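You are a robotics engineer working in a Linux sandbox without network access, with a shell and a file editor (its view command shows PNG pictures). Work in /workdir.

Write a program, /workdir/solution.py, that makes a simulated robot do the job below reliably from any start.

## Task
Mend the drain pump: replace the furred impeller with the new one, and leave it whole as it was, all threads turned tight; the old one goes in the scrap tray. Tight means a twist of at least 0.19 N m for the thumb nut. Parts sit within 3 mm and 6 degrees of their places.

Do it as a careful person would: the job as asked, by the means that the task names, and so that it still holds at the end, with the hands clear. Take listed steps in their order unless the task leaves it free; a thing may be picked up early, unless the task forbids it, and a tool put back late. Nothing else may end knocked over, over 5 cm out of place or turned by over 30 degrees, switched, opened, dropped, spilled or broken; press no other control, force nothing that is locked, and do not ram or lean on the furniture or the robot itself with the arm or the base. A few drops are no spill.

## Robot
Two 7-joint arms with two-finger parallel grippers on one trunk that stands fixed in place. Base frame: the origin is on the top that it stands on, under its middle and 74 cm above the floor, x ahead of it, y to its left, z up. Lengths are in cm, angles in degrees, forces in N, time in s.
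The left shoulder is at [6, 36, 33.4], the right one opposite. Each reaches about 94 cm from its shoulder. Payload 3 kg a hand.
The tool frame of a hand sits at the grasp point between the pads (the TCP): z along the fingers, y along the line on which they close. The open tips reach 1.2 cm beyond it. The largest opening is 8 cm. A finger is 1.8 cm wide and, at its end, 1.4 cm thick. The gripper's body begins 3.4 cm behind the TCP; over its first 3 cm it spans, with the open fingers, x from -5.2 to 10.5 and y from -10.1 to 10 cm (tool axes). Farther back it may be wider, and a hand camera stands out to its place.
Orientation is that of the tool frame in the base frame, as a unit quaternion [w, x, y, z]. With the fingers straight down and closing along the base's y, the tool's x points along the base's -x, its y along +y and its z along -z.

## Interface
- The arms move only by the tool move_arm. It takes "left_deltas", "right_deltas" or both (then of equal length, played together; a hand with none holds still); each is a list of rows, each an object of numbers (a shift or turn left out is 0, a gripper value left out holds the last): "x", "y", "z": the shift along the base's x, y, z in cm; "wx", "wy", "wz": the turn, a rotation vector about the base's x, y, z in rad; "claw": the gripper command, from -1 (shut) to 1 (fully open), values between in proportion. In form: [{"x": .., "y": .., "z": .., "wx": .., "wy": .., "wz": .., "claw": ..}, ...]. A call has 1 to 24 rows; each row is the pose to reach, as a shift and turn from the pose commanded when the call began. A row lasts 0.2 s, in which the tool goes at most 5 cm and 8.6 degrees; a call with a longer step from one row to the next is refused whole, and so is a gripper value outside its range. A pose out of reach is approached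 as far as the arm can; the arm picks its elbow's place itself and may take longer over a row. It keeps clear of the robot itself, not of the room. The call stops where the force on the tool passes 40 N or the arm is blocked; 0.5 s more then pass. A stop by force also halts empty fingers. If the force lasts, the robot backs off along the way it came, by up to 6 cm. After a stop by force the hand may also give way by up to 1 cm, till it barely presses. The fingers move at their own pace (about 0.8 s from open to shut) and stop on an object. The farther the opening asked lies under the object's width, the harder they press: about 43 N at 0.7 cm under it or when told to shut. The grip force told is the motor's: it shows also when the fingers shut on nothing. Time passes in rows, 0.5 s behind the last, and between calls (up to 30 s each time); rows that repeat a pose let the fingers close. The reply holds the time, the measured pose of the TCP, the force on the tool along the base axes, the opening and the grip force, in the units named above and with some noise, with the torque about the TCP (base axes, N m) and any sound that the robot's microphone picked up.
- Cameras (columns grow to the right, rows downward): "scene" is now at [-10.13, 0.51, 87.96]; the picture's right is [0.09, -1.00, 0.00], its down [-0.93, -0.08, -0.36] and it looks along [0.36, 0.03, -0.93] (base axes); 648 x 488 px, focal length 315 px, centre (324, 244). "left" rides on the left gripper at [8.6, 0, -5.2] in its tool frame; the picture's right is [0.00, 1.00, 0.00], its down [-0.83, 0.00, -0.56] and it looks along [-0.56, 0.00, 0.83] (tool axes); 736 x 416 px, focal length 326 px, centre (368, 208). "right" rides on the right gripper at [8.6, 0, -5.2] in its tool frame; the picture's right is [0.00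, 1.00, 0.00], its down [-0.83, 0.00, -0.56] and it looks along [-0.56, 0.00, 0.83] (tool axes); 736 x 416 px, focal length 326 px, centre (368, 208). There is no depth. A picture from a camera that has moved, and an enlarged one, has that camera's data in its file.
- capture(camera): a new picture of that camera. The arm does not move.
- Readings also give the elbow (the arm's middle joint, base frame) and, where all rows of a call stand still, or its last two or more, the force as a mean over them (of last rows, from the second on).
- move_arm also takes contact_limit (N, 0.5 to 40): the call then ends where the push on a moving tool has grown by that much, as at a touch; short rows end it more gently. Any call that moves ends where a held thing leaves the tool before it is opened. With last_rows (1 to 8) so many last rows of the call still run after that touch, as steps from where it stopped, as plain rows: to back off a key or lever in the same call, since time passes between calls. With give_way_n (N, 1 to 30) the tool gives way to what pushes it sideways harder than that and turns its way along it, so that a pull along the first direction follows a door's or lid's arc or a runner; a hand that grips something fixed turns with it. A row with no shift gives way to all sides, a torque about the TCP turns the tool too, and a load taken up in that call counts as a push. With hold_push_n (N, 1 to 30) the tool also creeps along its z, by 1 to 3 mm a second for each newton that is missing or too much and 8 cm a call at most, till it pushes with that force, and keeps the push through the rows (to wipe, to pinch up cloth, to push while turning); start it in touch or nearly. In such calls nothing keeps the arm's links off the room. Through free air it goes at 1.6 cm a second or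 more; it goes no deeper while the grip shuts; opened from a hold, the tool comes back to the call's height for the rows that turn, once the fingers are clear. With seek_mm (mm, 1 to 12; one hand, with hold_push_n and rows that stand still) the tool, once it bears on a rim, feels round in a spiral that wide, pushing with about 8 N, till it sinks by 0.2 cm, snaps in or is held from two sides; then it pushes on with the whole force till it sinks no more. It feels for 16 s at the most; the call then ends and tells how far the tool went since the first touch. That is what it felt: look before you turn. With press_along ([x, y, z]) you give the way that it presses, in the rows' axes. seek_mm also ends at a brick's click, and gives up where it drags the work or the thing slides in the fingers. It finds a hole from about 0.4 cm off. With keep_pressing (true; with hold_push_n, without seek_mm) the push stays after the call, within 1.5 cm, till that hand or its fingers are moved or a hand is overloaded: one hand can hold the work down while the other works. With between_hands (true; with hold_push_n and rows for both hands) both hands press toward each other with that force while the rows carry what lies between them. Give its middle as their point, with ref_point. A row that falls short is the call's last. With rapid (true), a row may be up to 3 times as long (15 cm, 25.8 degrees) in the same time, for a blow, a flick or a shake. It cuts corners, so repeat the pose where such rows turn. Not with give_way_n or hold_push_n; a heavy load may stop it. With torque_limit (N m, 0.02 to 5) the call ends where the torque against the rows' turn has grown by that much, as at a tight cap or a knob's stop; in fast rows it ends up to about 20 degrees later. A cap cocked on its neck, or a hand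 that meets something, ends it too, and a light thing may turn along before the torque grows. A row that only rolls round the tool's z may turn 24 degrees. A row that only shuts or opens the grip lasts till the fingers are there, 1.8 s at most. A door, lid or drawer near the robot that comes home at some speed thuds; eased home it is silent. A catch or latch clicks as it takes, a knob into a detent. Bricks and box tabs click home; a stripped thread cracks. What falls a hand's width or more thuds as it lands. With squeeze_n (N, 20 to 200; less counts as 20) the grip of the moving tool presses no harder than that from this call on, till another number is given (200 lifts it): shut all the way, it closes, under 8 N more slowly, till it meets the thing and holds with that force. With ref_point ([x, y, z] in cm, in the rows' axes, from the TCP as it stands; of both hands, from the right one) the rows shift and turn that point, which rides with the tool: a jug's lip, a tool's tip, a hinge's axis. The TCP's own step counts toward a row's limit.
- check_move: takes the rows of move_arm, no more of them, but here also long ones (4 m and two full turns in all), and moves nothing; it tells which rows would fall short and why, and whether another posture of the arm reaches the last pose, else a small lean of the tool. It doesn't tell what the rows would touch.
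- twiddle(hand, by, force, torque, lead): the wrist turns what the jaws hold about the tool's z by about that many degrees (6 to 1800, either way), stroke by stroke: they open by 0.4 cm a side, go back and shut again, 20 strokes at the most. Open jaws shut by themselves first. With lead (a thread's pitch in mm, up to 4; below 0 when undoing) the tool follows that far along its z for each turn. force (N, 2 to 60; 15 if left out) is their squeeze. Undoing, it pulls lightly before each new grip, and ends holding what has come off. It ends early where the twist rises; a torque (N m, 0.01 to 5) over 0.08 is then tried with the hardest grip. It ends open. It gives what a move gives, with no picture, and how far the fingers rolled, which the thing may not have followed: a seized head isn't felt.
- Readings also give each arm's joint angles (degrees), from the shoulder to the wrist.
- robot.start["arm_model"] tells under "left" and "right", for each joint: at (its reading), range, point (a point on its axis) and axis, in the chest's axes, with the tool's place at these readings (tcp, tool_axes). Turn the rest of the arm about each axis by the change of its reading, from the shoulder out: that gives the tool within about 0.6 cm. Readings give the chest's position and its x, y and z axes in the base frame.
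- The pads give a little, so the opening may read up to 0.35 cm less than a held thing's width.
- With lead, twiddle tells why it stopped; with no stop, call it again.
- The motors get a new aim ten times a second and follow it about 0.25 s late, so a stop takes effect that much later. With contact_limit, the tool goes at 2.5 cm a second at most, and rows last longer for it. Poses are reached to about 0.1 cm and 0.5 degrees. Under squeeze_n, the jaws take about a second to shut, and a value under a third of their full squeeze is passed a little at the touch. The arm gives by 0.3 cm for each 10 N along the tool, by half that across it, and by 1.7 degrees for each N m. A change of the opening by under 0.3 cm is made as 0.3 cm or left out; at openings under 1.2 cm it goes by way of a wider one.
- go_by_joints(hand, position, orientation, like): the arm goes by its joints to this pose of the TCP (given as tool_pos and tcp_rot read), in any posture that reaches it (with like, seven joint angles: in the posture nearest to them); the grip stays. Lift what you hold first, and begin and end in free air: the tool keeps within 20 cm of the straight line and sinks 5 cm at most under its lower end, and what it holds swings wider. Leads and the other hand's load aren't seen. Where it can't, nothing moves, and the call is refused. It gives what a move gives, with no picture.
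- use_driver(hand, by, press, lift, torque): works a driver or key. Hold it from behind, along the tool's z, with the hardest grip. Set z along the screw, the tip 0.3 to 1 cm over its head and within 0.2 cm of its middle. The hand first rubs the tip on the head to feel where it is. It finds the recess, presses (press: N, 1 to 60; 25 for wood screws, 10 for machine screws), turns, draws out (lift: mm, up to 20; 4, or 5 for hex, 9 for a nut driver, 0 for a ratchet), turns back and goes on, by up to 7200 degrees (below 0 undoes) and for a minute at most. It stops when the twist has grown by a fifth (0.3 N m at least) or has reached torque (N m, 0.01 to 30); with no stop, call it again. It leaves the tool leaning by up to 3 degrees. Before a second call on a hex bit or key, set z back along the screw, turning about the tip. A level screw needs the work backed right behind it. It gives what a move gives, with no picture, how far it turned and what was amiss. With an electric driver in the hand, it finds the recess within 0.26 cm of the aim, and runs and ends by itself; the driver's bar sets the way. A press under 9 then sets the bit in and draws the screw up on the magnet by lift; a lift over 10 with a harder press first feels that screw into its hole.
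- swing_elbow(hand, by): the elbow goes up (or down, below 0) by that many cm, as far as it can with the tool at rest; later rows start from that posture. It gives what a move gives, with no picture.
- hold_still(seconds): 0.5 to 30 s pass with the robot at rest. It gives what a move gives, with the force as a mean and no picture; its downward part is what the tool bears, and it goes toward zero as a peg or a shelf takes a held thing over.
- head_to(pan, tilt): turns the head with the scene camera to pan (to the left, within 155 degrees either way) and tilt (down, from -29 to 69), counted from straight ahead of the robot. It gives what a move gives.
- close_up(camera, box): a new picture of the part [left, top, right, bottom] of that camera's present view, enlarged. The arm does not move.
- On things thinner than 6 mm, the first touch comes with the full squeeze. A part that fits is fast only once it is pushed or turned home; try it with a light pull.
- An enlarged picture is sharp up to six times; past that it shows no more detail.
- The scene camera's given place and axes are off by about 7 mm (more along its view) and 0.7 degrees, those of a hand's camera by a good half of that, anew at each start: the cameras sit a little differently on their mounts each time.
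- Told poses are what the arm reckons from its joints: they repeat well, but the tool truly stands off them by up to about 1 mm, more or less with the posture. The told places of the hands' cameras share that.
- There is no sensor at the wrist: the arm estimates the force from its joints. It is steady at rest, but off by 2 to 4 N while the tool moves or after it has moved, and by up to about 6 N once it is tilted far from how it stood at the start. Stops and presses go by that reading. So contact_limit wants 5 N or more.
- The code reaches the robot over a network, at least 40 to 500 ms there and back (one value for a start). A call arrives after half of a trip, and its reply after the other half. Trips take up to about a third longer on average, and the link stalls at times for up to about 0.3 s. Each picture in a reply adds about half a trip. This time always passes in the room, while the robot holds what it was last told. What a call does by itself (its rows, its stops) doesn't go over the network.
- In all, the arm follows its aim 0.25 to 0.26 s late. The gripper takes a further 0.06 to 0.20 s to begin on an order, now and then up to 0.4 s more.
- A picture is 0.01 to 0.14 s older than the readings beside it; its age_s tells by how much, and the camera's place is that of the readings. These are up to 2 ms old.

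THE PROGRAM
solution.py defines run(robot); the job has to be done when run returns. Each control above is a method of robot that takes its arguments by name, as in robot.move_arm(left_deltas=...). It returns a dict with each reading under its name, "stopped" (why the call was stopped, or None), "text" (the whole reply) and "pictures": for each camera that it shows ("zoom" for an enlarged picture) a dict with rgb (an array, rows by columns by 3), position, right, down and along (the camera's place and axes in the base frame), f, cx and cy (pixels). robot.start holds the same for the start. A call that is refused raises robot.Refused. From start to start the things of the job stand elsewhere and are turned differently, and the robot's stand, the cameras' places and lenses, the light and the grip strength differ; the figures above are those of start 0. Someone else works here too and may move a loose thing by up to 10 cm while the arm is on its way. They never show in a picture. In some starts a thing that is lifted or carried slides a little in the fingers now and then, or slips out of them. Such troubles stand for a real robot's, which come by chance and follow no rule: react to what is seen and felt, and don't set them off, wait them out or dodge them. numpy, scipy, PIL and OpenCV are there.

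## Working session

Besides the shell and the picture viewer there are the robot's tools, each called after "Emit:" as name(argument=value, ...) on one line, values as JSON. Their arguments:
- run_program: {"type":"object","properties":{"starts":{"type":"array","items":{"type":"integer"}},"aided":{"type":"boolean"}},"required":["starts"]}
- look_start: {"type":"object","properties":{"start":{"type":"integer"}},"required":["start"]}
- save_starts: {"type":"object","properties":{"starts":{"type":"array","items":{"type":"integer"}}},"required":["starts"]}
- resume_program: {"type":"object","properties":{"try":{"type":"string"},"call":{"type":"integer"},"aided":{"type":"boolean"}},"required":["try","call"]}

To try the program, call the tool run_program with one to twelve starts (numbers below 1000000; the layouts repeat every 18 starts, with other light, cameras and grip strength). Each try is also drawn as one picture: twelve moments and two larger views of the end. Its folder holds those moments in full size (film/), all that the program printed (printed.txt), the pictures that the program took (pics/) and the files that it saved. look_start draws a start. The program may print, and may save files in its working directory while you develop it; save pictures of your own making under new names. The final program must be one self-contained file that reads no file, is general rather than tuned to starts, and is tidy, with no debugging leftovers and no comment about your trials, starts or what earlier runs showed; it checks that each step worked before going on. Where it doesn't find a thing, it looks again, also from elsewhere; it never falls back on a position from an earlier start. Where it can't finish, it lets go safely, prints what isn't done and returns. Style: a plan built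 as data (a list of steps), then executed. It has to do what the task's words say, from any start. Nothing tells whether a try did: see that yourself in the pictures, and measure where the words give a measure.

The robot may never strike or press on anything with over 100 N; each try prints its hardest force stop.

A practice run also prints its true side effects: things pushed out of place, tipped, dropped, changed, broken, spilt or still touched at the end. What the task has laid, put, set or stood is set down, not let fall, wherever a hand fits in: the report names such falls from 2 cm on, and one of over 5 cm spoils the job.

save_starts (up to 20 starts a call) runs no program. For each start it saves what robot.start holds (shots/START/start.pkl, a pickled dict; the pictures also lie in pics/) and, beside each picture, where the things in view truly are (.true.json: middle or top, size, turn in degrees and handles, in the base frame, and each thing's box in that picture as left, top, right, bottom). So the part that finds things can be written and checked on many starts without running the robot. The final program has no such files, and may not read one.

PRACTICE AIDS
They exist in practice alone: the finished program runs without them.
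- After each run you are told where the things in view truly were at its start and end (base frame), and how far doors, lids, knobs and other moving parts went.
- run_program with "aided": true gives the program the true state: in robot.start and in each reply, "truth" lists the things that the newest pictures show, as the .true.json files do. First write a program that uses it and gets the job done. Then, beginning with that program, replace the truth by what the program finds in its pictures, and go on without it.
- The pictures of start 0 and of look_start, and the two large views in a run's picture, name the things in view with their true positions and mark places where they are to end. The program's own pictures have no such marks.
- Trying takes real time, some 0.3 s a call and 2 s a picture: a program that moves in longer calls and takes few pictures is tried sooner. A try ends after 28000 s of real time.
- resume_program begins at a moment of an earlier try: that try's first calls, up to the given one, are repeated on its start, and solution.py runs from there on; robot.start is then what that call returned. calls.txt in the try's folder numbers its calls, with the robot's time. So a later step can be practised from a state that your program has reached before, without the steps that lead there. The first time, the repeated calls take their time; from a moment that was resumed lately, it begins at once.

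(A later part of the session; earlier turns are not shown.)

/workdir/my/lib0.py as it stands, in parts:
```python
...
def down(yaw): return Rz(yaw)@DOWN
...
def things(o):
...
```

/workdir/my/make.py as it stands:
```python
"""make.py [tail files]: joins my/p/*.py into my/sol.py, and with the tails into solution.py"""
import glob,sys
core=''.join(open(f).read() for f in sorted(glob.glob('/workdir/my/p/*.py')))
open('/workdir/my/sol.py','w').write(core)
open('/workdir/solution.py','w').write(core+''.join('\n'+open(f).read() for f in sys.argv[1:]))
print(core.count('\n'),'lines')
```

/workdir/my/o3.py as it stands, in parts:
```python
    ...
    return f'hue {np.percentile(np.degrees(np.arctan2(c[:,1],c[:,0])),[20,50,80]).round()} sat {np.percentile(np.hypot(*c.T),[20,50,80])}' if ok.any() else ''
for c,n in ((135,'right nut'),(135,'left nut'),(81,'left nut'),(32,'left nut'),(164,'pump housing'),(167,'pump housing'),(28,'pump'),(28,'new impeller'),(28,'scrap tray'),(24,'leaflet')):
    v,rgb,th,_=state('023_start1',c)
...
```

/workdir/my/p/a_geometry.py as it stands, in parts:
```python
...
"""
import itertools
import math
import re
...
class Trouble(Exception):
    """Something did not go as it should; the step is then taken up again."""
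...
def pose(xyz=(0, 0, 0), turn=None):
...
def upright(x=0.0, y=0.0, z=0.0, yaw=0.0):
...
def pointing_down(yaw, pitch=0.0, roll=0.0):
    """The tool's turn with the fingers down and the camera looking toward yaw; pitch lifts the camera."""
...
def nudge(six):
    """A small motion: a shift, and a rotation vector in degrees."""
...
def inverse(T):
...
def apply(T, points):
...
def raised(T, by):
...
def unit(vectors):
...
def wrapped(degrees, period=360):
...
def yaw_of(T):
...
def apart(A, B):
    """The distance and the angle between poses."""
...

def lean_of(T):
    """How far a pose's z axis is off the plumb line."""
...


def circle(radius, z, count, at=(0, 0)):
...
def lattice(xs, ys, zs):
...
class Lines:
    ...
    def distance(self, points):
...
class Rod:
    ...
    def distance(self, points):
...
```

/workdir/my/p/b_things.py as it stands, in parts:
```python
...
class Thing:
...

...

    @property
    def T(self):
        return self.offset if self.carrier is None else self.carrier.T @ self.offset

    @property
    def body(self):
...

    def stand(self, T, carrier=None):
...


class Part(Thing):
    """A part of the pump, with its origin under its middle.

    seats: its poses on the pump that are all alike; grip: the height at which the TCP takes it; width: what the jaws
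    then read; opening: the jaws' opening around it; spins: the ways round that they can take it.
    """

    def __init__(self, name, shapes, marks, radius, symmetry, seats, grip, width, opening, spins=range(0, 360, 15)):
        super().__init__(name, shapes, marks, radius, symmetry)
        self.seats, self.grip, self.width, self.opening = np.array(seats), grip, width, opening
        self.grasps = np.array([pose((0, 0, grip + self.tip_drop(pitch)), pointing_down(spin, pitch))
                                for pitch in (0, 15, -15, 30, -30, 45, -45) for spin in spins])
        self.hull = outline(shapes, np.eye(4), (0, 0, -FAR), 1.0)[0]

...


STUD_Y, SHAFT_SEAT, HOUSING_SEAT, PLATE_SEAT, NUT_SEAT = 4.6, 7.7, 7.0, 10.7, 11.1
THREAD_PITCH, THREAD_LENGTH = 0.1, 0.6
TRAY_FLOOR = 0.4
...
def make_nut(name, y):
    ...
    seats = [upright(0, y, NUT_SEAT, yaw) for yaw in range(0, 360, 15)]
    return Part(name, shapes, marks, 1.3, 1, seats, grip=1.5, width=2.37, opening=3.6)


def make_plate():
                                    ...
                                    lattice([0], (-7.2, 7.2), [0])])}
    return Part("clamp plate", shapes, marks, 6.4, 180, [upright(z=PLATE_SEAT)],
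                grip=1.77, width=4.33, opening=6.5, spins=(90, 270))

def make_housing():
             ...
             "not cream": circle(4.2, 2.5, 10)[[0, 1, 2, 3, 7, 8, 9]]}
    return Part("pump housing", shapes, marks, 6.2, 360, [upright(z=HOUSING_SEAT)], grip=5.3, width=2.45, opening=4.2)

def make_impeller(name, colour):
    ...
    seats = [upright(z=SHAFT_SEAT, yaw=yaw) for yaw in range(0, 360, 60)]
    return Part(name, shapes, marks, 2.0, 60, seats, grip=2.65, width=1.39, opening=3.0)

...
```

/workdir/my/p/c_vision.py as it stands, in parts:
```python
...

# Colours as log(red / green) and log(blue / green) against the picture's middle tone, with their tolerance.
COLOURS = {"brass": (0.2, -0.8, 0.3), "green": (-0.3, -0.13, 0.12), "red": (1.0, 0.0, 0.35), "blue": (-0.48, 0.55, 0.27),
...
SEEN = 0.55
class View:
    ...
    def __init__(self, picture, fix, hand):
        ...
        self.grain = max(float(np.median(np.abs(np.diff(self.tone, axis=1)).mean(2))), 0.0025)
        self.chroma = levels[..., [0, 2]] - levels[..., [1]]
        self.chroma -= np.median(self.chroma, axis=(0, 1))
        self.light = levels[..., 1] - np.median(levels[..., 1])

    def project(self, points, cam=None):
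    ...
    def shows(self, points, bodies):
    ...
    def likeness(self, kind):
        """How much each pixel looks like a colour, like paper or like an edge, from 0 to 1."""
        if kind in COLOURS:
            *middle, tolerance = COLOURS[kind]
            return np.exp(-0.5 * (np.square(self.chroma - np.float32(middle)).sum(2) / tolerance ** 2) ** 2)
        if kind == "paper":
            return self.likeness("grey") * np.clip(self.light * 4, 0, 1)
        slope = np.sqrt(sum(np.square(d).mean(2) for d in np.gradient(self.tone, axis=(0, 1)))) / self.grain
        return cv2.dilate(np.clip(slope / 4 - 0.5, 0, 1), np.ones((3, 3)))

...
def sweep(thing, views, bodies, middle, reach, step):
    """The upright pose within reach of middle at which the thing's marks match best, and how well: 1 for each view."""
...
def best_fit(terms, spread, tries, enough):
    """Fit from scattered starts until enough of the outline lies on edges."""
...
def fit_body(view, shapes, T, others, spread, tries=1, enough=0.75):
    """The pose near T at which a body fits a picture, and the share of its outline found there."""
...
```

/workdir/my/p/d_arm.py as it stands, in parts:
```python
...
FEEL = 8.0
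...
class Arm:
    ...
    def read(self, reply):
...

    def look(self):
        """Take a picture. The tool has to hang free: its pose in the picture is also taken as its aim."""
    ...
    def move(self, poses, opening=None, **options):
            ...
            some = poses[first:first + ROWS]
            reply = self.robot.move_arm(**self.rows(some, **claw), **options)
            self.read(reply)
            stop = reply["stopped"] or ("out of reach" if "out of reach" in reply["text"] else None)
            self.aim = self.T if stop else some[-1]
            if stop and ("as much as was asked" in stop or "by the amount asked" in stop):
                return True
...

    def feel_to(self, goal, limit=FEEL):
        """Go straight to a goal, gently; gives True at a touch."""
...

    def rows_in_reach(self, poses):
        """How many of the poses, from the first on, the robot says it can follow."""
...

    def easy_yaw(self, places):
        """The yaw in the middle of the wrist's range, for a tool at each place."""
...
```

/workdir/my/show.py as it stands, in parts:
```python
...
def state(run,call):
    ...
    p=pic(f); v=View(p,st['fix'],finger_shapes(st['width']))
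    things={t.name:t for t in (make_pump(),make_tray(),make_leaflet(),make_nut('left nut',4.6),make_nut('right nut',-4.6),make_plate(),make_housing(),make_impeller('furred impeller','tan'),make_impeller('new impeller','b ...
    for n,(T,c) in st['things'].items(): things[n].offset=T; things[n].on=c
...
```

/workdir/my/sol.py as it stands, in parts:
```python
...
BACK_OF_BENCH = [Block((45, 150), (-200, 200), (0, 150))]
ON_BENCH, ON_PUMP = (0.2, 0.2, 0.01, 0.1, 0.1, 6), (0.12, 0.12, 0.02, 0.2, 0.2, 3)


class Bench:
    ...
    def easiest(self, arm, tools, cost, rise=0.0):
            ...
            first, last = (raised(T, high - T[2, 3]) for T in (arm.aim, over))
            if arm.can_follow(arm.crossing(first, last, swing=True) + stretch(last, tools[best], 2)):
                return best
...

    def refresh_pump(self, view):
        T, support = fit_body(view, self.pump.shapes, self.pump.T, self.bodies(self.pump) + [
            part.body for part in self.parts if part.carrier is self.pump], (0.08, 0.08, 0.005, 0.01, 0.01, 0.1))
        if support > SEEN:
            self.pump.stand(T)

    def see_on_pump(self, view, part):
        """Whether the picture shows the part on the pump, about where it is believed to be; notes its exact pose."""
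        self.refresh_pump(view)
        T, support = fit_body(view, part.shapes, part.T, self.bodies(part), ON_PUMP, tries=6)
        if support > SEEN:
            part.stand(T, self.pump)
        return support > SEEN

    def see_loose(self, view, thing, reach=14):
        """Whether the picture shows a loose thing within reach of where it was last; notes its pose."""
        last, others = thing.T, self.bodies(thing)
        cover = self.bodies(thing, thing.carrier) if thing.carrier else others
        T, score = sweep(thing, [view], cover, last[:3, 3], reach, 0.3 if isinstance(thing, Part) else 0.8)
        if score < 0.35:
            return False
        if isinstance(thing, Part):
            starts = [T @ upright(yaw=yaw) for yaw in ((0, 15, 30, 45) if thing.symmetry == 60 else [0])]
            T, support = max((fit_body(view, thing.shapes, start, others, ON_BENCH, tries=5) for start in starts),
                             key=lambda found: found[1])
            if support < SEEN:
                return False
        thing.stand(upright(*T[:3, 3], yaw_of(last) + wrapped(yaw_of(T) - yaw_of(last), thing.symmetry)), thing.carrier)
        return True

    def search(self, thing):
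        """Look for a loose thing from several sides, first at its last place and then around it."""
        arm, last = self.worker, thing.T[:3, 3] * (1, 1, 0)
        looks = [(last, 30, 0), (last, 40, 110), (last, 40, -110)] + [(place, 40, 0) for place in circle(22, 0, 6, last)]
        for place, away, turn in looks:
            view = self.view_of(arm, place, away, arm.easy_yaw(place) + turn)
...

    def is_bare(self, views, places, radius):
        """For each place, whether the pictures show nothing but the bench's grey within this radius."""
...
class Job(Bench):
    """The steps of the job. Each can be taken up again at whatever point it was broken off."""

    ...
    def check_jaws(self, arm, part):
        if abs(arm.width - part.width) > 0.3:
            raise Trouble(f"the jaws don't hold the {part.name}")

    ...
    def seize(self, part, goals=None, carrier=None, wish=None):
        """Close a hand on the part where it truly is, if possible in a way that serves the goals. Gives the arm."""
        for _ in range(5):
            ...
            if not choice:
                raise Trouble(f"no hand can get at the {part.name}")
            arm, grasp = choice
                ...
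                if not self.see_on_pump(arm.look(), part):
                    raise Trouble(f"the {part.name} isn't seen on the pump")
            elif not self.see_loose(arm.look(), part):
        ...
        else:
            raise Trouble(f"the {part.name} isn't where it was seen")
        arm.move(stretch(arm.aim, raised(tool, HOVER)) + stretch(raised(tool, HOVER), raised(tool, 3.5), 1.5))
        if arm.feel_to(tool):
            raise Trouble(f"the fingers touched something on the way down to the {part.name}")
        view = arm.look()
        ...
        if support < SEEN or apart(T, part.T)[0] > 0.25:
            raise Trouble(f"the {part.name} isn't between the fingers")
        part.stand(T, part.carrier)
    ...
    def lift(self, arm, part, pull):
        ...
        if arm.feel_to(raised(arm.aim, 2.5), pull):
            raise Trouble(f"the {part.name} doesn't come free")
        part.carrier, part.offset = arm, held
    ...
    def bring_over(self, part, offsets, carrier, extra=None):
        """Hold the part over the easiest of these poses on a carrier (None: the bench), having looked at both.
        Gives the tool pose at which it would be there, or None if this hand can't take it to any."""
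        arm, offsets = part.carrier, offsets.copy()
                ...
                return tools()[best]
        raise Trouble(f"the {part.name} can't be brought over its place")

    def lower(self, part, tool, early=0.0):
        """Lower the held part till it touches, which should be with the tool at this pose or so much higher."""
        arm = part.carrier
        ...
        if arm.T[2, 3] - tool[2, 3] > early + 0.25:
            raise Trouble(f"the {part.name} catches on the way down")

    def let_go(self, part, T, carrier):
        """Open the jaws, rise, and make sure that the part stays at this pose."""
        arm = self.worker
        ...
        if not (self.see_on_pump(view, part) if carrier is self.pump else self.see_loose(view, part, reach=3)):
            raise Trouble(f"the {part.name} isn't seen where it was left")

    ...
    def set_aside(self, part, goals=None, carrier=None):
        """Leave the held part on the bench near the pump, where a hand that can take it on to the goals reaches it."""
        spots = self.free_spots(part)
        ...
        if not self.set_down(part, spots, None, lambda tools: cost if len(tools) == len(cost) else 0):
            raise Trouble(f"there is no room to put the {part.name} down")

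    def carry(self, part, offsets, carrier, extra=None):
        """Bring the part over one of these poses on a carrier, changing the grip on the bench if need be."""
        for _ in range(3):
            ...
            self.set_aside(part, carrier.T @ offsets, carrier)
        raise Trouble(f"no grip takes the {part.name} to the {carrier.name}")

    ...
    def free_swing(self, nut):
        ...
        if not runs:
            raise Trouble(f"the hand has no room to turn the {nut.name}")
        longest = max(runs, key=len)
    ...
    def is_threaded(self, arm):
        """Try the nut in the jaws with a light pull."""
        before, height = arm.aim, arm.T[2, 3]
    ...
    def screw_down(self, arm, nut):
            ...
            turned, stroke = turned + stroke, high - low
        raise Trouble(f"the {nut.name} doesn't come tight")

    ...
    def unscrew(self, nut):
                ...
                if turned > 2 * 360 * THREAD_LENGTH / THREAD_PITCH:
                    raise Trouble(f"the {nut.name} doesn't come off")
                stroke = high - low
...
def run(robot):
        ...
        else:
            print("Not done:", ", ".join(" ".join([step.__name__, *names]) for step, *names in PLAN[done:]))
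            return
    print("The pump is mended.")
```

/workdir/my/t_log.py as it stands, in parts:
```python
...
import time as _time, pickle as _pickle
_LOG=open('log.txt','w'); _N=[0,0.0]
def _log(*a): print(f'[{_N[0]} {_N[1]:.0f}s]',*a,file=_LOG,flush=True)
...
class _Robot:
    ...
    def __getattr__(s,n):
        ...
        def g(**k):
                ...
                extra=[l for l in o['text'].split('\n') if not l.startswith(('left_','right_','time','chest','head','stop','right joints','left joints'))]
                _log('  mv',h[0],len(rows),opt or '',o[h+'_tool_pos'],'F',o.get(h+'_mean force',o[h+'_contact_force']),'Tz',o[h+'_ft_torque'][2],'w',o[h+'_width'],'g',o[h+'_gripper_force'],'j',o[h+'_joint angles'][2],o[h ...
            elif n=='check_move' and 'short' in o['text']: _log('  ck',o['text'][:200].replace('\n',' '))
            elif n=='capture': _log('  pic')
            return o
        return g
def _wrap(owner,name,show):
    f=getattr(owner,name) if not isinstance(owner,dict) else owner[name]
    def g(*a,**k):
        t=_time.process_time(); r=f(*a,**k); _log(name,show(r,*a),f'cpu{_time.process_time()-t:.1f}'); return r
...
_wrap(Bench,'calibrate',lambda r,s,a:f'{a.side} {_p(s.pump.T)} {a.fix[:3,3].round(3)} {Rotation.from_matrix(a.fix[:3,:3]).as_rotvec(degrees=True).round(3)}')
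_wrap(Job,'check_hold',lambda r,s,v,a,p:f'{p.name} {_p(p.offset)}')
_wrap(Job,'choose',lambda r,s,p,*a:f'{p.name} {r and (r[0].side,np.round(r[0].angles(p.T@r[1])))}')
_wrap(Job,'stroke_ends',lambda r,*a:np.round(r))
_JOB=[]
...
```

View /workdir/my/v.png

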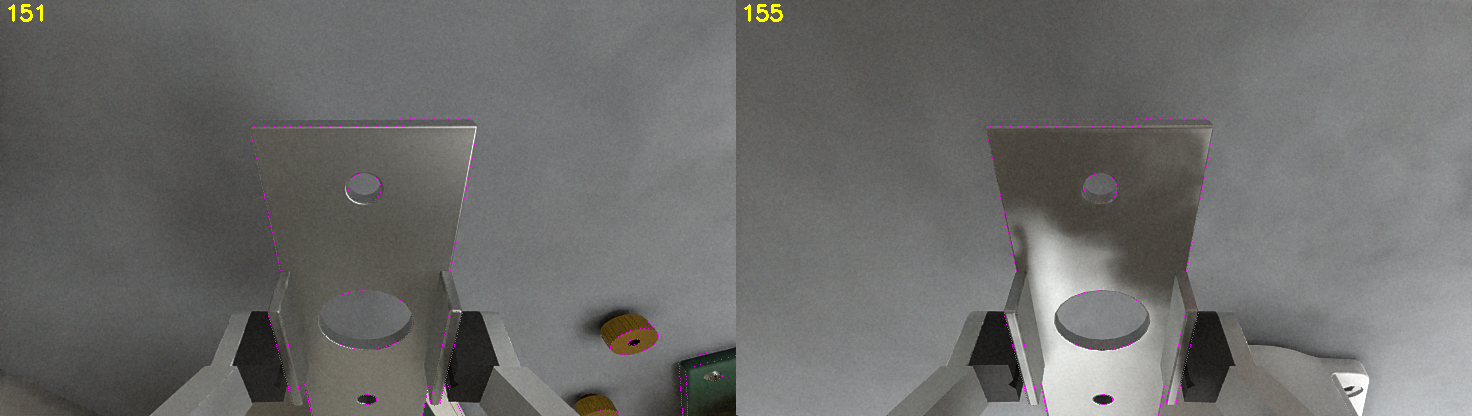

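```bash
cd /workdir && cat > my/ed.py <<'E'
def sub(f,a,b):
    f='/workdir/my/p/'+dict(G='a_geometry',T='b_things',V='c_vision',A='d_arm',B='e_bench',J='f_job')[f]+'.py'
    s=open(f).read(); assert s.count(a)==1,(f,s.count(a),a); open(f,'w').write(s.replace(a,b))
def between(f,a,b,new):
    f='/workdir/my/p/'+dict(G='a_geometry',T='b_things',V='c_vision',A='d_arm',B='e_bench',J='f_job')[f]+'.py'
    s=open(f).read(); assert s.count(a)==1,(f,s.count(a),a); i=s.index(a); j=s.index(b,i) if b else len(s); open(f,'w').write(s[:i]+new+s[j:])
E
cat > /tmp/e1.py <<'E'
import sys; sys.path.insert(0,'/workdir/my')
from ed import *
between('V','# Colours as log','SEEN =','''# Hue and strength are the angle and length of (log(red / green), log(blue / green)) against the picture's middle tone.
# Each colour: hue, its tolerance, least and most strength.
COLOURS = {"red": (-3, 28, 0.5, 9), "brass": (-80, 20, 0.28, 9), "tan": (-60, 25, 0.2, 0.8), "cream": (-70, 30, 0.1, 0.35),
           "green": (-150, 35, 0.15, 9), "blue": (130, 32, 0.3, 9)}
''')
between('V','        self.chroma = levels','        self.light','''        chroma = levels[..., [0, 2]] - levels[..., [1]]
        red, blue = np.moveaxis(chroma - np.median(chroma, axis=(0, 1)), 2, 0)
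        self.hue, self.strength = np.degrees(np.arctan2(blue, red)), np.hypot(red, blue)
''')
between('V','        if kind in COLOURS:','        if kind == "paper"','''        if kind in COLOURS:
            hue, tolerance, least, most = COLOURS[kind]
            strong = np.minimum(2.5 * self.strength / least - 1.6, 4 - 3 * self.strength / most).clip(0, 1)
            return strong * np.exp(-(wrapped(self.hue - hue) / tolerance) ** 4)
        if kind == "grey":
            return (2 - self.strength / 0.11).clip(0, 1)
''')
between('T','class Part(Thing):','        self.grasps =','''class Part(Thing):
    """A part of the pump, with its origin under its middle.

    seats: its poses on the pump that are all alike; play: how far it may be off them across and along its axis;
    pull: the most that it may take to lift it there; grip: the height at which the TCP takes it; width: what the jaws
    then read; opening: the jaws' opening around it; spins: the ways round that they can take it.
    """

    def __init__(self, name, shapes, marks, radius, symmetry, seats, play, pull, grip, width, opening, spins=range(0, 360, 15)):
        super().__init__(name, shapes, marks, radius, symmetry)
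        self.seats, self.play, self.pull = np.array(seats), play, pull
        self.grip, self.width, self.opening, self.slid = grip, width, opening, False
''')
sub('T','1.3, 1, seats, grip=1.5, width=2.37, opening=3.6)','1.3, 1, seats, play=(0.015, 0.3), pull=10, grip=1.5, width=2.37, opening=3.0)')
sub('T','''[upright(z=PLATE_SEAT)],
                grip''','''[upright(z=PLATE_SEAT)], play=(0.12, 0.04), pull=15,
                grip''')
sub('T','[upright(z=HOUSING_SEAT)], grip=5.3','[upright(z=HOUSING_SEAT)], play=(0.1, 0.06), pull=15,\n                grip=5.15')
sub('T','60, seats, grip=2.65','60, seats, play=(0.02, 0.3), pull=38, grip=2.65')
between('A','    def rows_in_reach','    def easy_yaw','''    def first_short(self, poses, after=0):
        """The index of the first pose, from after on, that the robot says it would not reach; their number if none."""
        found = re.search(r"fall short: rows? ([\\d, ]+)", self.robot.check_move(**self.rows(poses))["text"])
        short = [int(row) - 1 for row in re.findall(r"\\d+", found.group(1))] if found else []
        return min([k for k in short if k >= after], default=len(poses))

    def can_follow(self, poses, lead_in=()):
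        """Whether the robot says it would reach all these poses, coming by way of the lead-in."""
        def thinned(some, count):
            return [some[k] for k in np.unique(np.linspace(len(some) - 1, 0, min(count, len(some))).round().astype(int))]
        lead_in = thinned(lead_in, ROWS // 2)
        poses = lead_in + thinned(poses, ROWS - len(lead_in))
        return self.first_short(poses, len(lead_in)) == len(poses)

''')
between('A','    def feel_to','    def first_short','''    def feel_to(self, *goals, limit=FEEL):
        """Go straight from goal to goal, gently; gives True at a touch."""
        poses = [self.aim]
        for goal in goals:
            poses += stretch(poses[-1], goal, 0.5)
        return self.move(poses[1:-1] + stretch(poses[-2], poses[-1], 0.2), contact_limit=limit)

    def come_down(self, tool, beyond=0.0, limit=FEEL):
        """Come straight down on a pose, making good the arm's own error shortly before; gives True at a touch."""
        if self.feel_to(raised(tool, self.aim[2, 3] - tool[2, 3] - 0.3), raised(tool, 2.7), limit=limit):
            return True
        self.aim = self.T
        return self.feel_to(raised(tool, 2.4), raised(tool, -beyond), limit=limit)

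''')
sub('B','''            if arm.can_follow(arm.crossing(first, last, swing=True) + stretch(last, tools[best], 2)):''','''            if arm.can_follow(stretch(over, tools[best], 2), arm.crossing(first, last, swing=True) + [over]):''')
sub('B','''ON_BENCH, ON_PUMP = (0.2, 0.2, 0.01, 0.1, 0.1, 6), (0.12, 0.12, 0.02, 0.2, 0.2, 3)
''','')
between('B','    def refresh_pump','    def search','''    def refresh_pump(self, view):
        others = self.bodies(self.pump) + [part.body for part in self.carried_by(self.pump)]
        T, support = fit_body(view, *self.pump.body, others, (0.08, 0.08, 0.005, 0.01, 0.01, 0.1))
        if support > SEEN:
            self.pump.stand(T)

    def fit_part(self, view, part, start):
        """The pose near start at which a picture shows a standing part, and the share of its outline found."""
        across, along = part.play if part.carrier is self.pump else (0.2, 0.01)
        return fit_body(view, part.shapes, start, self.bodies(part), (across, across, along, 0.1, 0.1, 4), tries=6)

    def see_on_pump(self, view, part):
        """Whether the picture shows the part on the pump, about where it is believed to be; notes its exact pose."""
        self.refresh_pump(view)
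        T, support = self.fit_part(view, part, part.T)
        if support > SEEN:
            part.stand(T, self.pump)
        return support > SEEN

    def see_loose(self, view, thing, reach=14):
        """Whether the picture shows a loose thing within reach of where it was last; notes its pose."""
        last = thing.T
        cover = self.bodies(thing, thing.carrier or thing)
        T, score = sweep(thing, [view], cover, last[:3, 3], reach, 0.3 if thing in self.parts else 0.8)
        if score < 0.35:
            return False
        if thing in self.parts:
            yaws = range(0, thing.symmetry, 15) if thing.symmetry < 90 else [0]
            T, support = max((self.fit_part(view, thing, T @ upright(yaw=yaw)) for yaw in yaws), key=lambda found: found[1])
            if support < SEEN:
                return False
        thing.stand(upright(*T[:3, 3], yaw_of(last) + wrapped(yaw_of(T) - yaw_of(last), thing.symmetry)), thing.carrier)
        return True

''')
between('B','    def is_bare',None,'''    def bareness(self, views, places, radius):
        """For each place, the share of the bench within this radius that the pictures show bare; below 0 if they show something."""
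        points = (places[:, None] + np.vstack([circle(radius, 0, 16), circle(radius / 2, 0, 8), [(0, 0, 0)]])).reshape(-1, 3)
        grey, seen = np.zeros(len(points)), np.zeros(len(points))
        for view in views:
            shown = view.shows(points, self.bodies())
            u, v = view.project(points[shown]).astype(int).T
            grey[shown] += view.likeness("grey")[v, u] > 0.2
            seen += shown
        grey, seen = grey.reshape(len(places), -1), seen.reshape(len(places), -1)
        return np.where((2 * grey < seen).sum(1) > 1, -1, (seen > 0).mean(1))

    def free_spots(self, part):
        """Poses on the bare bench around the pump at which the part could stand apart from all else: places by yaws."""
        offsets = np.arange(-36, 37, 3)
        places = self.pump.T[:3, 3] * (1, 1, 0) + lattice(offsets, offsets, [0])
        places = places[self.bareness(self.overviews, places, part.radius + 3) > 0.5]
        spots = np.array([upright(*place, yaw) for place in places for yaw in range(0, 360, 30)]).reshape(-1, 12, 4, 4)
        footprint = np.unique(np.c_[part.hull[:, :2].round(), np.ones((len(part.hull), 2))], axis=0)
        room = distance(self.bodies(part), np.einsum("...ij,mj->...mi", spots[..., :3, :], footprint)).min(2)
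        return spots, room


''')
E
python3 /tmp/e1.py && cat > my/p/f_job.py <<'E'
# ---------------------------------------------------------------- handling the parts

SHUT, FULL_SQUEEZE, NUT_SQUEEZE = 0.0, 200, 40
BEARING_TWIST, TIGHT_TWIST, PRESS_HOME, PRESS_FIT = 0.22, 0.24, 30, 1.0
MOST_TURNING = 2 * 360 * THREAD_LENGTH / THREAD_PITCH


class Job(Bench):
    """The steps of the job. Each can be taken up again at whatever point it was broken off."""

    def in_hand(self, part):
        return part.carrier in self.arms

    def check_jaws(self, part):
        if abs(self.worker.width - part.width) > 0.3:
            raise Trouble(f"the jaws don't hold the {part.name}")

    def check_hold(self, view, part):
        """Make sure that the part is still in the hand, and note how it sits there and whether it has slid."""
        self.check_jaws(part)
        across = unit(np.cross((0, 1, 0), apply(part.offset, part.hull.mean(0)) - CAMERA_MOUNT[:3, 3]))

        def shifted(x):
            return nudge(np.r_[x[0] * across + (0, x[1], 0), x[2:]]) @ part.offset
        x, support = fit([(view, part.shapes, lambda x: (view.cam, view.tool @ shifted(x)), [])], (0.05, 0.03, 0.2, 0.5, 0.5))
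        if support > 0.65 and abs(x[0]) < 0.06 and abs(x[3]) < 1.5:
            part.offset = shifted(x)
            return
        part.slid = True
        term = (view, part.shapes, lambda x: (view.cam, view.tool @ nudge(x) @ part.offset), [])
        x, support = best_fit([term], (0.25, 0.03, 0.7, 0.5, 8, 2), 100, 0.85)
        if support > SEEN:
            part.offset = nudge(x) @ part.offset

    # ---- taking

    def choose(self, part, goals=None, carrier=None, wish=None):
        """The grasp with which to take a part so that it can be left at one of the goals, or None; puts the arm to work."""
        tools, costs = part.T @ part.grasps, {}
        for arm in self.arms:
            cost = self.effort_to_work(arm, tools, part, part.carrier) + 25 * (arm is not self.worker)
            if wish is not None:
                cost += np.abs(arm.angles(tools)[0] - wish) / 3
            open_ = np.isfinite(cost)
            if goals is not None and open_.any():
                there = (goals[:, None] @ part.grasps[open_]).reshape(-1, 4, 4)
                cost[open_] += self.effort_to_work(arm, there, part, carrier).reshape(len(goals), -1).min(0)
            costs[arm] = cost
        for arm in sorted(self.arms, key=lambda arm: costs[arm].min()):
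            if np.isfinite(costs[arm]).any():
                self.put_to_work(arm)
                best = self.easiest(arm, tools, costs[arm], HOVER)
                if best is not None:
                    return part.grasps[best]
        return None if goals is None else self.choose(part)

    def seize(self, part, goals=None, carrier=None, wish=None):
        """Close a hand on the part where it truly is, if possible in a way that serves the goals."""
        for _ in range(6):
            grasp = self.choose(part, goals, carrier, wish)
            if grasp is None:
                raise Trouble(f"no hand can get at the {part.name}")
            arm = self.worker
            self.travel(arm, raised(part.T @ grasp, HOVER), part.opening)
            if part.carrier is self.pump:
                if not self.see_on_pump(arm.look(), part):
                    raise Trouble(f"the {part.name} isn't seen on the pump")
            elif not self.see_loose(arm.look(), part):
                self.search(part)
                continue
            if is_near(raised(part.T @ grasp, HOVER), arm.aim, 0.7, 6):
                break
        else:
            raise Trouble(f"the {part.name} isn't where it was seen")
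        if arm.come_down(part.T @ grasp):
            raise Trouble(f"the fingers touched something on the way down to the {part.name}")
        T, support = self.fit_part(arm.look(), part, part.T)
        if support < SEEN or not is_near(T, part.T, 0.25, 6):
            raise Trouble(f"the {part.name} isn't between the fingers")
        part.stand(T, part.carrier)
        arm.jaws(SHUT, squeeze_n=FULL_SQUEEZE)
        self.check_jaws(part)

    def lift(self, part):
        """Lift the part that the jaws have closed on, which has centred it between them."""
        arm = self.worker
        held, clear = inverse(arm.aim) @ part.T, raised(arm.aim, HOVER)
        held[1, 3] = 0
        if arm.feel_to(raised(arm.aim, 2.5), limit=part.pull):
            raise Trouble(f"the {part.name} doesn't come free")
        part.carrier, part.offset, part.slid = arm, held, False
        arm.move(stretch(arm.aim, clear, 1.5))
        self.check_jaws(part)

    def pick_up(self, part, goals=None, carrier=None):
        if not self.in_hand(part):
            self.seize(part, goals, carrier)
            self.lift(part)

    # ---- leaving

    def bring_over(self, part, places, carrier, extra=0.0):
        """Hold the part over the easiest of these poses on a carrier (None: the bench), having looked at both.
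        Gives the tool pose at which it would be there, or None if this grip can't take it to any."""
        arm, extra = self.worker, extra + np.zeros(len(places))

        def tools():
            return (carrier.T if carrier else np.eye(4)) @ places @ inverse(part.offset)

        for _ in range(6):
            if part.slid and carrier is self.pump:
                return None
            cost, open_ = extra.copy(), np.isfinite(extra)
            cost[open_] += self.effort_to_work(arm, tools()[open_], part, carrier)
            best = self.easiest(arm, tools(), cost, HOVER)
            if best is None:
                return None
            self.travel(arm, raised(tools()[best], HOVER))
            view = arm.look()
            self.check_hold(view, part)
            if carrier is self.pump:
                self.refresh_pump(view)
                ready = not part.slid
            elif carrier is self.tray:
                ready = self.see_loose(view, self.tray)
                if not ready:
                    self.search(self.tray)
            else:
                ready = self.bareness([view], places[[best], :3, 3], part.radius + 1)[0] >= 0
                if not ready:
                    extra[apart(places, places[best])[0] < 2 * part.radius + 1] = np.inf
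            if ready and is_near(raised(tools()[best], HOVER), arm.aim, 1.0 if carrier else 2.5, 6):
                return tools()[best]
        raise Trouble(f"the {part.name} can't be brought over its place")

    def lower(self, part, tool, early=0.0):
        """Lower the held part till it touches, which should be with the tool at this pose or so much higher."""
        arm = self.worker
        arm.come_down(tool, (1.0 if part.slid else 0.45) - early, limit=6)
        self.check_jaws(part)
        if arm.T[2, 3] - tool[2, 3] > early + (1.5 if part.slid else 0.25):
            raise Trouble(f"the {part.name} catches on the way down")

    def let_go(self, part, T, carrier):
        """Open the jaws, rise, and make sure that the part stays at this pose."""
        arm = self.worker
        part.stand(T, carrier)
        arm.jaws(part.opening)
        arm.move(stretch(arm.aim, raised(arm.aim, HOVER), 1.5))
        if carrier is self.pump:
            if not (self.see_on_pump(arm.look(), part) and is_near(part.seats, part.offset, 0.22, 4).any()):
                raise Trouble(f"the {part.name} doesn't sit in its place")
        elif not self.see_loose(arm.look(), part, reach=2):
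            raise Trouble(f"the {part.name} isn't seen where it was left")

    def put(self, part, tool, carrier):
        self.lower(part, tool)
        self.let_go(part, tool @ part.offset, carrier)

    def set_aside(self, part, goals=None, carrier=None):
        """Leave the held part on the bench near the pump, where a hand that can take it on to the goals reaches it."""
        spots, room = self.free_spots(part)
        cost = np.where(room < 3, np.inf, apart(spots, self.pump.T)[0] / 4 + (6 - room).clip(0))
        if goals is not None:
            there = (goals[:, None] @ part.grasps).reshape(-1, 4, 4)
            onward = {arm: self.effort_to_work(arm, there, part, carrier) for arm in self.arms}
            arm = min(onward, key=lambda arm: onward[arm].min() + 10 * (arm is not self.worker))
            again = spots.reshape(-1, 4, 4) @ part.grasps[onward[arm].argmin() % len(part.grasps)]
            cost += self.effort_to_work(arm, again, part, None).reshape(cost.shape).min(1, keepdims=True)
        tool = self.bring_over(part, spots.reshape(-1, 4, 4), None, cost.ravel())
        if tool is None:
            raise Trouble(f"there is no room to put the {part.name} down")
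        self.put(part, tool, None)

    def carry(self, part, places, carrier, wish=None):
        """Bring the part over one of these poses on a carrier, changing the grip on the bench if need be."""
        for _ in range(5):
            self.pick_up(part, carrier.T @ places, carrier)
            yaws = self.worker.angles(carrier.T @ places @ inverse(part.offset))[0]
            tool = self.bring_over(part, places, carrier, 0 if wish is None else np.abs(yaws - wish) / 3)
            if tool is not None:
                return tool
            self.set_aside(part, carrier.T @ places, carrier)
        raise Trouble(f"no grip takes the {part.name} to the {carrier.name}")

    # ---- turning nuts

    def nut_height(self, nut):
        """The TCP's height for a nut that is right down."""
        return self.pump.T[2, 3] + NUT_SEAT + nut.grip

    def free_swing(self, nut):
        """The longest run of yaws through which the working hand has room to turn on a nut's stud."""
        arm, place = self.worker, apply(self.pump.T @ nut.seats[0], (0, 0, nut.grip))
        yaws = arm.easy_yaw(place) + np.arange(-150, 151, 5)
        tools = np.array([pose(place, pointing_down(yaw)) for yaw in yaws])
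        free = np.isfinite(self.effort(arm, tools, nut.opening, (nut, self.pump), margin=1.0))
        runs = [list(run) for is_free, run in itertools.groupby(range(len(yaws)), free.__getitem__) if is_free]
        if not runs:
            raise Trouble(f"the hand has no room to turn the {nut.name}")
        longest = max(runs, key=len)
        return yaws[longest[0]], yaws[longest[-1]]

    def stroke_ends(self, nut):
        """The free swing, shortened to what the robot can follow from the tool's present yaw."""
        arm, ends = self.worker, []
        for end in self.free_swing(nut):
            poses = rolling(arm.aim, end - arm.yaw, step=13)
            reached = arm.first_short(poses)
            ends.append(end if reached == len(poses) else arm.yaw + (end - arm.yaw) * max(0, reached - 1) / len(poses))
        if ends[1] - ends[0] < 30:
            arm.refused.append(arm.aim)
            raise Trouble(f"the hand has no room to turn the {nut.name}")
        return ends

    def turn_nut(self, nut, to_yaw, **options):
        """One stroke, with the hand following the thread. Gives True where a limit among the options ended it."""
        arm, lowest = self.worker, self.nut_height(nut)
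        height = arm.aim[2, 3] + THREAD_PITCH * (to_yaw - arm.yaw) / 360
        rise = np.clip(height, lowest - 0.05, lowest + THREAD_LENGTH) - arm.aim[2, 3]
        stopped = arm.move(rolling(arm.aim, to_yaw - arm.yaw, rise), **options)
        nut.offset = raised(nut.seats[0], max(0, arm.aim[2, 3] - lowest))
        return stopped

    def regrip(self, nut, at_yaw, squeeze):
        arm = self.worker
        arm.jaws(nut.opening)
        arm.move(rolling(arm.aim, at_yaw - arm.yaw))
        arm.jaws(SHUT, squeeze_n=squeeze)
        self.check_jaws(nut)

    def is_threaded(self):
        """Try the nut in the jaws with a light pull."""
        arm = self.worker
        before, height = arm.aim, arm.T[2, 3]
        arm.move([raised(before, 0.3)] * 2)
        gone = arm.T[2, 3] - height
        arm.move([before])
        return gone < 0.15

    def holds_twist(self, nut):
        """Turn the nut in the jaws on a little, and measure the twist by what goes when they open."""
        arm = self.worker
        poses = rolling(arm.aim, -30, step=5)
        arm.move(poses + poses[-1:] * 2)
        twist = arm.twist
        arm.move(poses[-1:] * 3, nut.opening)
        return twist - arm.twist > TIGHT_TWIST

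    def screw_down(self, nut):
        """Turn the nut in the jaws down its stud till it is tight."""
        arm, (low, high) = self.worker, self.stroke_ends(nut)
        turned, caught = 0, False
        while turned < MOST_TURNING:
            turned += arm.yaw - low
            if not caught:
                arm.move([raised(arm.aim, -0.12)], squeeze_n=NUT_SQUEEZE)
            bears = self.turn_nut(nut, low, torque_limit=BEARING_TWIST)
            if not caught and turned > 120:
                caught = self.is_threaded()
            self.regrip(nut, high, NUT_SQUEEZE)
            if bears:
                if self.holds_twist(nut):
                    return
                self.regrip(nut, high, NUT_SQUEEZE)
            if not caught and turned > 900:
                break
        raise Trouble(f"the {nut.name} doesn't come tight")

    # ---- the steps

    def get_ready(self):
        if not self.carried_by(self.pump):
            self.survey()
        tools = self.pump.T @ np.array([pose((0, 0, NUT_SEAT), pointing_down(yaw)) for yaw in range(0, 360, 15)])
        self.put_to_work(min(self.arms, key=lambda arm: self.effort(arm, tools, 4, [self.pump]).clip(0, 30).mean()))

    def unscrew(self, nut):
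        if nut.carrier is self.pump:
            self.seize(nut, wish=np.mean(self.free_swing(nut)))
            arm, (low, high) = self.worker, self.stroke_ends(nut)
            for _ in range(math.ceil(MOST_TURNING / (high - low))):
                self.turn_nut(nut, high)
                if nut.offset[2, 3] > NUT_SEAT + THREAD_LENGTH - THREAD_PITCH and not self.is_threaded():
                    break
                self.regrip(nut, low, FULL_SQUEEZE)
            else:
                raise Trouble(f"the {nut.name} doesn't come off")
            self.lift(nut)
        if self.in_hand(nut):
            self.set_aside(nut)

    def take_off(self, part):
        if part.carrier is self.pump:
            self.pick_up(part)
        if self.in_hand(part):
            self.set_aside(part)

    def look_at(self, thing):
        self.search(thing)

    def scrap(self, part):
        places = itertools.product((-2.4, 0, 2.4), (-0.9, 0, 0.9), [TRAY_FLOOR], range(0, 360, 30))
        self.put(part, self.carry(part, np.array([upright(*place) for place in places]), self.tray), self.tray)

    def press_on(self, part):
        tool = self.carry(part, part.seats, self.pump)
        arm, goal = self.worker, tool @ part.offset
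        self.lower(part, tool, early=PRESS_FIT)
        arm.move([arm.aim] * 12, hold_push_n=PRESS_HOME)
        goal = raised(goal, max(0, arm.T[2, 3] - tool[2, 3]))
        arm.move([raised(arm.aim, 0.03 * PRESS_HOME)] * 2)
        self.let_go(part, goal, self.pump)

    def seat(self, part):
        self.put(part, self.carry(part, part.seats, self.pump), self.pump)

    def screw_on(self, nut):
        wish = np.mean(self.free_swing(nut))
        if nut.carrier is self.pump:
            self.seize(nut, wish=wish)
        else:
            self.lower(nut, self.carry(nut, nut.seats, self.pump, wish), early=THREAD_LENGTH)
            nut.carrier, nut.offset = self.pump, raised(nut.seats[0], THREAD_LENGTH)
        self.screw_down(nut)
        self.let_go(nut, self.pump.T @ nut.seats[0], self.pump)

    def stand_clear(self):
        self.park(self.worker)

    # ---- when something goes wrong

    def recover(self):
        """Note a part that has left the hand, let go of what isn't being carried, and rise clear."""
        arm = self.worker
        if arm is None:
            return
        for part in self.carried_by(arm):
            if arm.width < part.width - 0.3:
                part.stand(upright(*part.T[:2, 3]))
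        if not self.carried_by(arm):
            arm.jaws(min(8, max(arm.width + 0.6, 3)))
        arm.feel_to(raised(arm.aim, np.clip(20 - arm.aim[2, 3], 0.5, HOVER)), limit=15)

    def give_up(self):
        """Put down what the hand holds, if need be right where it is, and move away."""
        arm = self.worker
        if arm is None:
            return
        with contextlib.suppress(Trouble):
            for part in self.carried_by(arm):
                self.set_aside(part)
        with contextlib.suppress(Trouble):
            for part in self.carried_by(arm):
                arm.feel_to(raised(arm.aim, -part.T[2, 3]))
                self.let_go(part, part.T, None)
        with contextlib.suppress(Trouble):
            self.stand_clear()


# ---------------------------------------------------------------- the plan

PLAN = [
    (Job.get_ready,),
    (Job.unscrew, "left nut"),
    (Job.unscrew, "right nut"),
    (Job.take_off, "clamp plate"),
    (Job.take_off, "pump housing"),
    (Job.look_at, "scrap tray"),
    (Job.scrap, "furred impeller"),
    (Job.look_at, "new impeller"),
    (Job.press_on, "new impeller"),
    (Job.seat, "pump housing"),
    (Job.seat, "clamp plate"),
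    (Job.screw_on, "left nut"),
    (Job.screw_on, "right nut"),
    (Job.stand_clear,),
]
ATTEMPTS = 5


def title(step):
    return " ".join([step[0].__name__.replace("_", " "), *step[1:]])


def attempt(job, step):
    """Do one step, taking it up again after trouble; gives whether it is done."""
    action, *names = step
    for _ in range(ATTEMPTS):
        try:
            action(job, *(job.things[name] for name in names))
            return True
        except Trouble as trouble:
            print(f"{title(step)}: {trouble}")
            with contextlib.suppress(Trouble):
                job.recover()
    return False


def run(robot):
    job = Job(robot)
    for done, step in enumerate(PLAN):
        if not attempt(job, step):
            job.give_up()
            print("Not done:", ", ".join(map(title, PLAN[done:])))
            return
    print("The pump is mended.")
E
cat > /tmp/e2.py <<'E'
import sys; sys.path.insert(0,'/workdir/my')
from ed import *
sub('G','import itertools\n','import contextlib\nimport itertools\n')
sub('G','def lean_of(T):','''def is_near(A, B, length, angle):
    return np.logical_and(*(found <= most for found, most in zip(apart(A, B), (length, angle))))


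def lean_of(T):''')
sub('A','''    def look(self):''','''    @property
    def yaw(self):
        return self.angles(self.aim)[0]

    def look(self):''')
sub('A','''            reply = self.robot.move_arm(**self.rows(some, **claw), **options)
''','''            try:
                reply = self.robot.move_arm(**self.rows(some, **claw), **options)
            except self.robot.Refused as refusal:
                raise Trouble(f"a move was refused: {refusal}") from refusal
''')
s=open('/workdir/my/t_log.py').read()
s=s.replace("_wrap(Job,'check_hold',lambda r,s,v,a,p:f'{p.name} {_p(p.offset)}')","_wrap(Job,'check_hold',lambda r,s,v,p:f'{p.name} slid={p.slid} {_p(p.offset)}')")
s=s.replace("{r and (r[0].side,np.round(r[0].angles(p.T@r[1])))}","{r is not None and (s.worker.side,np.round(s.worker.angles(p.T@r)))}")
s=s.replace("'j',o[h+'_joint angles'][2],o[h+'_joint angles'][6],","'j',[round(o[h+'_joint angles'][i]) for i in (0,1,2,6)],'e',round(o[h+'_elbow'][2]),")
s=s.replace("(o['stopped'] or '')[:110]","(o['stopped'] or '')[11:110]")
s=s.replace("""            elif n=='capture': _log('  pic')""","""            elif n=='capture':
                _log('  pic')
                if 'truth' in o and _JOB and _JOB[0].worker:
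                    t=o['truth']; t=t['things'] if isinstance(t,dict) else t; a=_JOB[0].worker
                    for x in t:
                        if 'centre' in x and x['name'][:4] in ('thum','clam','pump','new ','furr') and np.linalg.norm(x['centre']-a.T[:3,3])<12 and 'box' not in x['name']: _log('     true',x['name'],x['centre'],'in tool',apply(inverse(a.T),x['centre']).round(2),x['yaw'],x['tilt'])""")
s=s.replace("_JOB=[]\n","").replace("_N=[0,0.0]","_N=[0,0.0]; _JOB=[]")
s+='''_fit0=fit
def fit(terms,spread,*a,**k):
    r=_fit0(terms,spread,*a,**k)
    if len(spread)==5: _log('hold fit',np.round(r[0],2).tolist(),round(r[1],2))
    return r
'''
open('/workdir/my/t_log.py','w').write(s)
E
python3 /tmp/e2.py && python3 my/make.py my/t_log.py && python3 my/o1.py | cut -c1-140 | head -30
```

```text
1344 lines
18 | leaflet 1.22 d=0.3 a=  -1 | pump 1.36 d=0.5 a=  -1 | tray 1.45 d=0.1 a=   3 | new 1.50 d=0.7 a=   0  4.8s
19 | leaflet 1.32 d=0.6 a=  -2 | pump 1.64 d=0.4 a=   0 | tray 1.81 d=0.4 a=  -1 | new 2.00 d=0.5 a=   0  4.6s
20 | leaflet 0.50 d=14.7 a= 175 | pump 1.13 d=0.7 a=   5 | tray 1.74 d=1.0 a=   0 | new 1.48 d=0.5 a=   0  4.4s
21 | leaflet 1.37 d=0.8 a=  -0 | pump 1.67 d=0.4 a=   1 | tray 1.36 d=0.9 a=  -0 | new 2.00 d=0.4 a=   0  4.4s
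22 | leaflet 1.11 d=0.2 a=  -1 | pump 1.62 d=0.8 a=   0 | tray 1.78 d=1.0 a=   1 | new 2.00 d=0.5 a=   0  4.4s
23 | leaflet 1.20 d=0.5 a=   0 | pump 0.93 d=0.6 a= 176 | tray 1.85 d=0.2 a=   0 | new 0.79 d=0.6 a=   0  4.6s
24 | leaflet 1.03 d=0.4 a=   1 | pump 1.64 d=0.4 a=   1 | tray 1.76 d=0.7 a=   2 | new 1.99 d=0.8 a=   0  4.3s
25 | leaflet 1.33 d=0.8 a=   1 | pump 1.37 d=0.4 a=   3 | tray 0.97 d=0.8 a=  10 | new 1.96 d=0.4 a=   0  4.3s
26 | leaflet 1.23 d=0.8 a=  -1 | pump 1.23 d=0.0 a=   3 | tray 1.12 d=1.2 a=   2 | new 1.53 d=0.6 a=   0  4.5s
27 | leaflet 1.14 d=0.5 a=   0 | pump 1.66 d=0.0 a=  -1 | tray 1.81 d=0.4 a=  -2 | new 1.67 d=0.2 a=   0  4.4s
28 | leaflet 1.38 d=0.4 a=   0 | pump 1.64 d=0.2 a=   1 | tray 1.87 d=0.3 a=   1 | new 1.81 d=0.1 a=   0  4.3s
29 | leaflet 1.03 d=0.2 a=   0 | pump 1.57 d=0.7 a=   1 | tray 1.68 d=0.6 a=  -0 | new 1.70 d=0.6 a=   0  4.3s
14 | leaflet 1.17 d=0.3 a=  -1 | pump 1.65 d=0.1 a=   1 | tray 0.62 d=0.2 a=  -6 | new 2.00 d=0.5 a=   0  4.3s
15 | leaflet 1.10 d=0.7 a=  -4 | pump 1.64 d=0.1 a=   1 | tray 1.61 d=0.5 a=  -1 | new 2.00 d=0.4 a=   0  4.3s
17 | leaflet 1.02 d=1.0 a=   0 | pump 1.61 d=0.2 a=   1 | tray 1.19 d=0.5 a=  -0 | new 1.99 d=0.4 a=   0  4.3s
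 2 | leaflet 0.53 d=14.7 a= 172 | pump 1.27 d=0.3 a=   3 | tray 1.47 d=0.6 a=   0 | new 1.97 d=0.4 a=   0  4.4s
30 | leaflet 1.34 d=0.4 a=  -1 | pump 1.64 d=0.1 a=   1 | tray 1.83 d=0.3 a=  -1 | new 1.87 d=0.3 a=   0  4.6s
31 | leaflet 1.26 d=0.6 a=  -1 | pump 1.59 d=0.7 a=   2 | tray 1.78 d=0.4 a=   2 | new 1.98 d=0.1 a=   0  4.7s
32 | leaflet 1.17 d=0.3 a=   1 | pump 1.65 d=0.4 a=  -1 | tray 0.69 d=1.0 a=   3 | new 1.97 d=0.6 a=   0  4.6s
33 | leaflet 1.18 d=0.5 a=   1 | pump 1.30 d=0.0 a=   0 | tray 1.52 d=0.8 a=   1 | new 1.62 d=0.5 a=   0  4.6s
34 | leaflet 0.99 d=0.0 a=  -1 | pump 1.58 d=0.5 a=   0 | tray 1.81 d=0.5 a=  -2 | new 1.72 d=0.7 a=   0  4.6s
35 | leaflet 1.18 d=0.7 a=  -1 | pump 1.66 d=0.2 a=   1 | tray 1.06 d=0.6 a=   4 | new 1.98 d=0.3 a=   0  4.7s
 5 | leaflet 1.22 d=0.6 a=  -2 | pump 1.11 d=0.2 a=   1 | tray 1.81 d=0.3 a=   0 | new 0.96 d=0.3 a=   0  4.6s
 6 | leaflet 1.14 d=0.7 a=   0 | pump 0.90 d=1.0 a=  -2 | tray 1.38 d=0.8 a=  -0 | new 1.19 d=0.6 a=   0  4.7s
```

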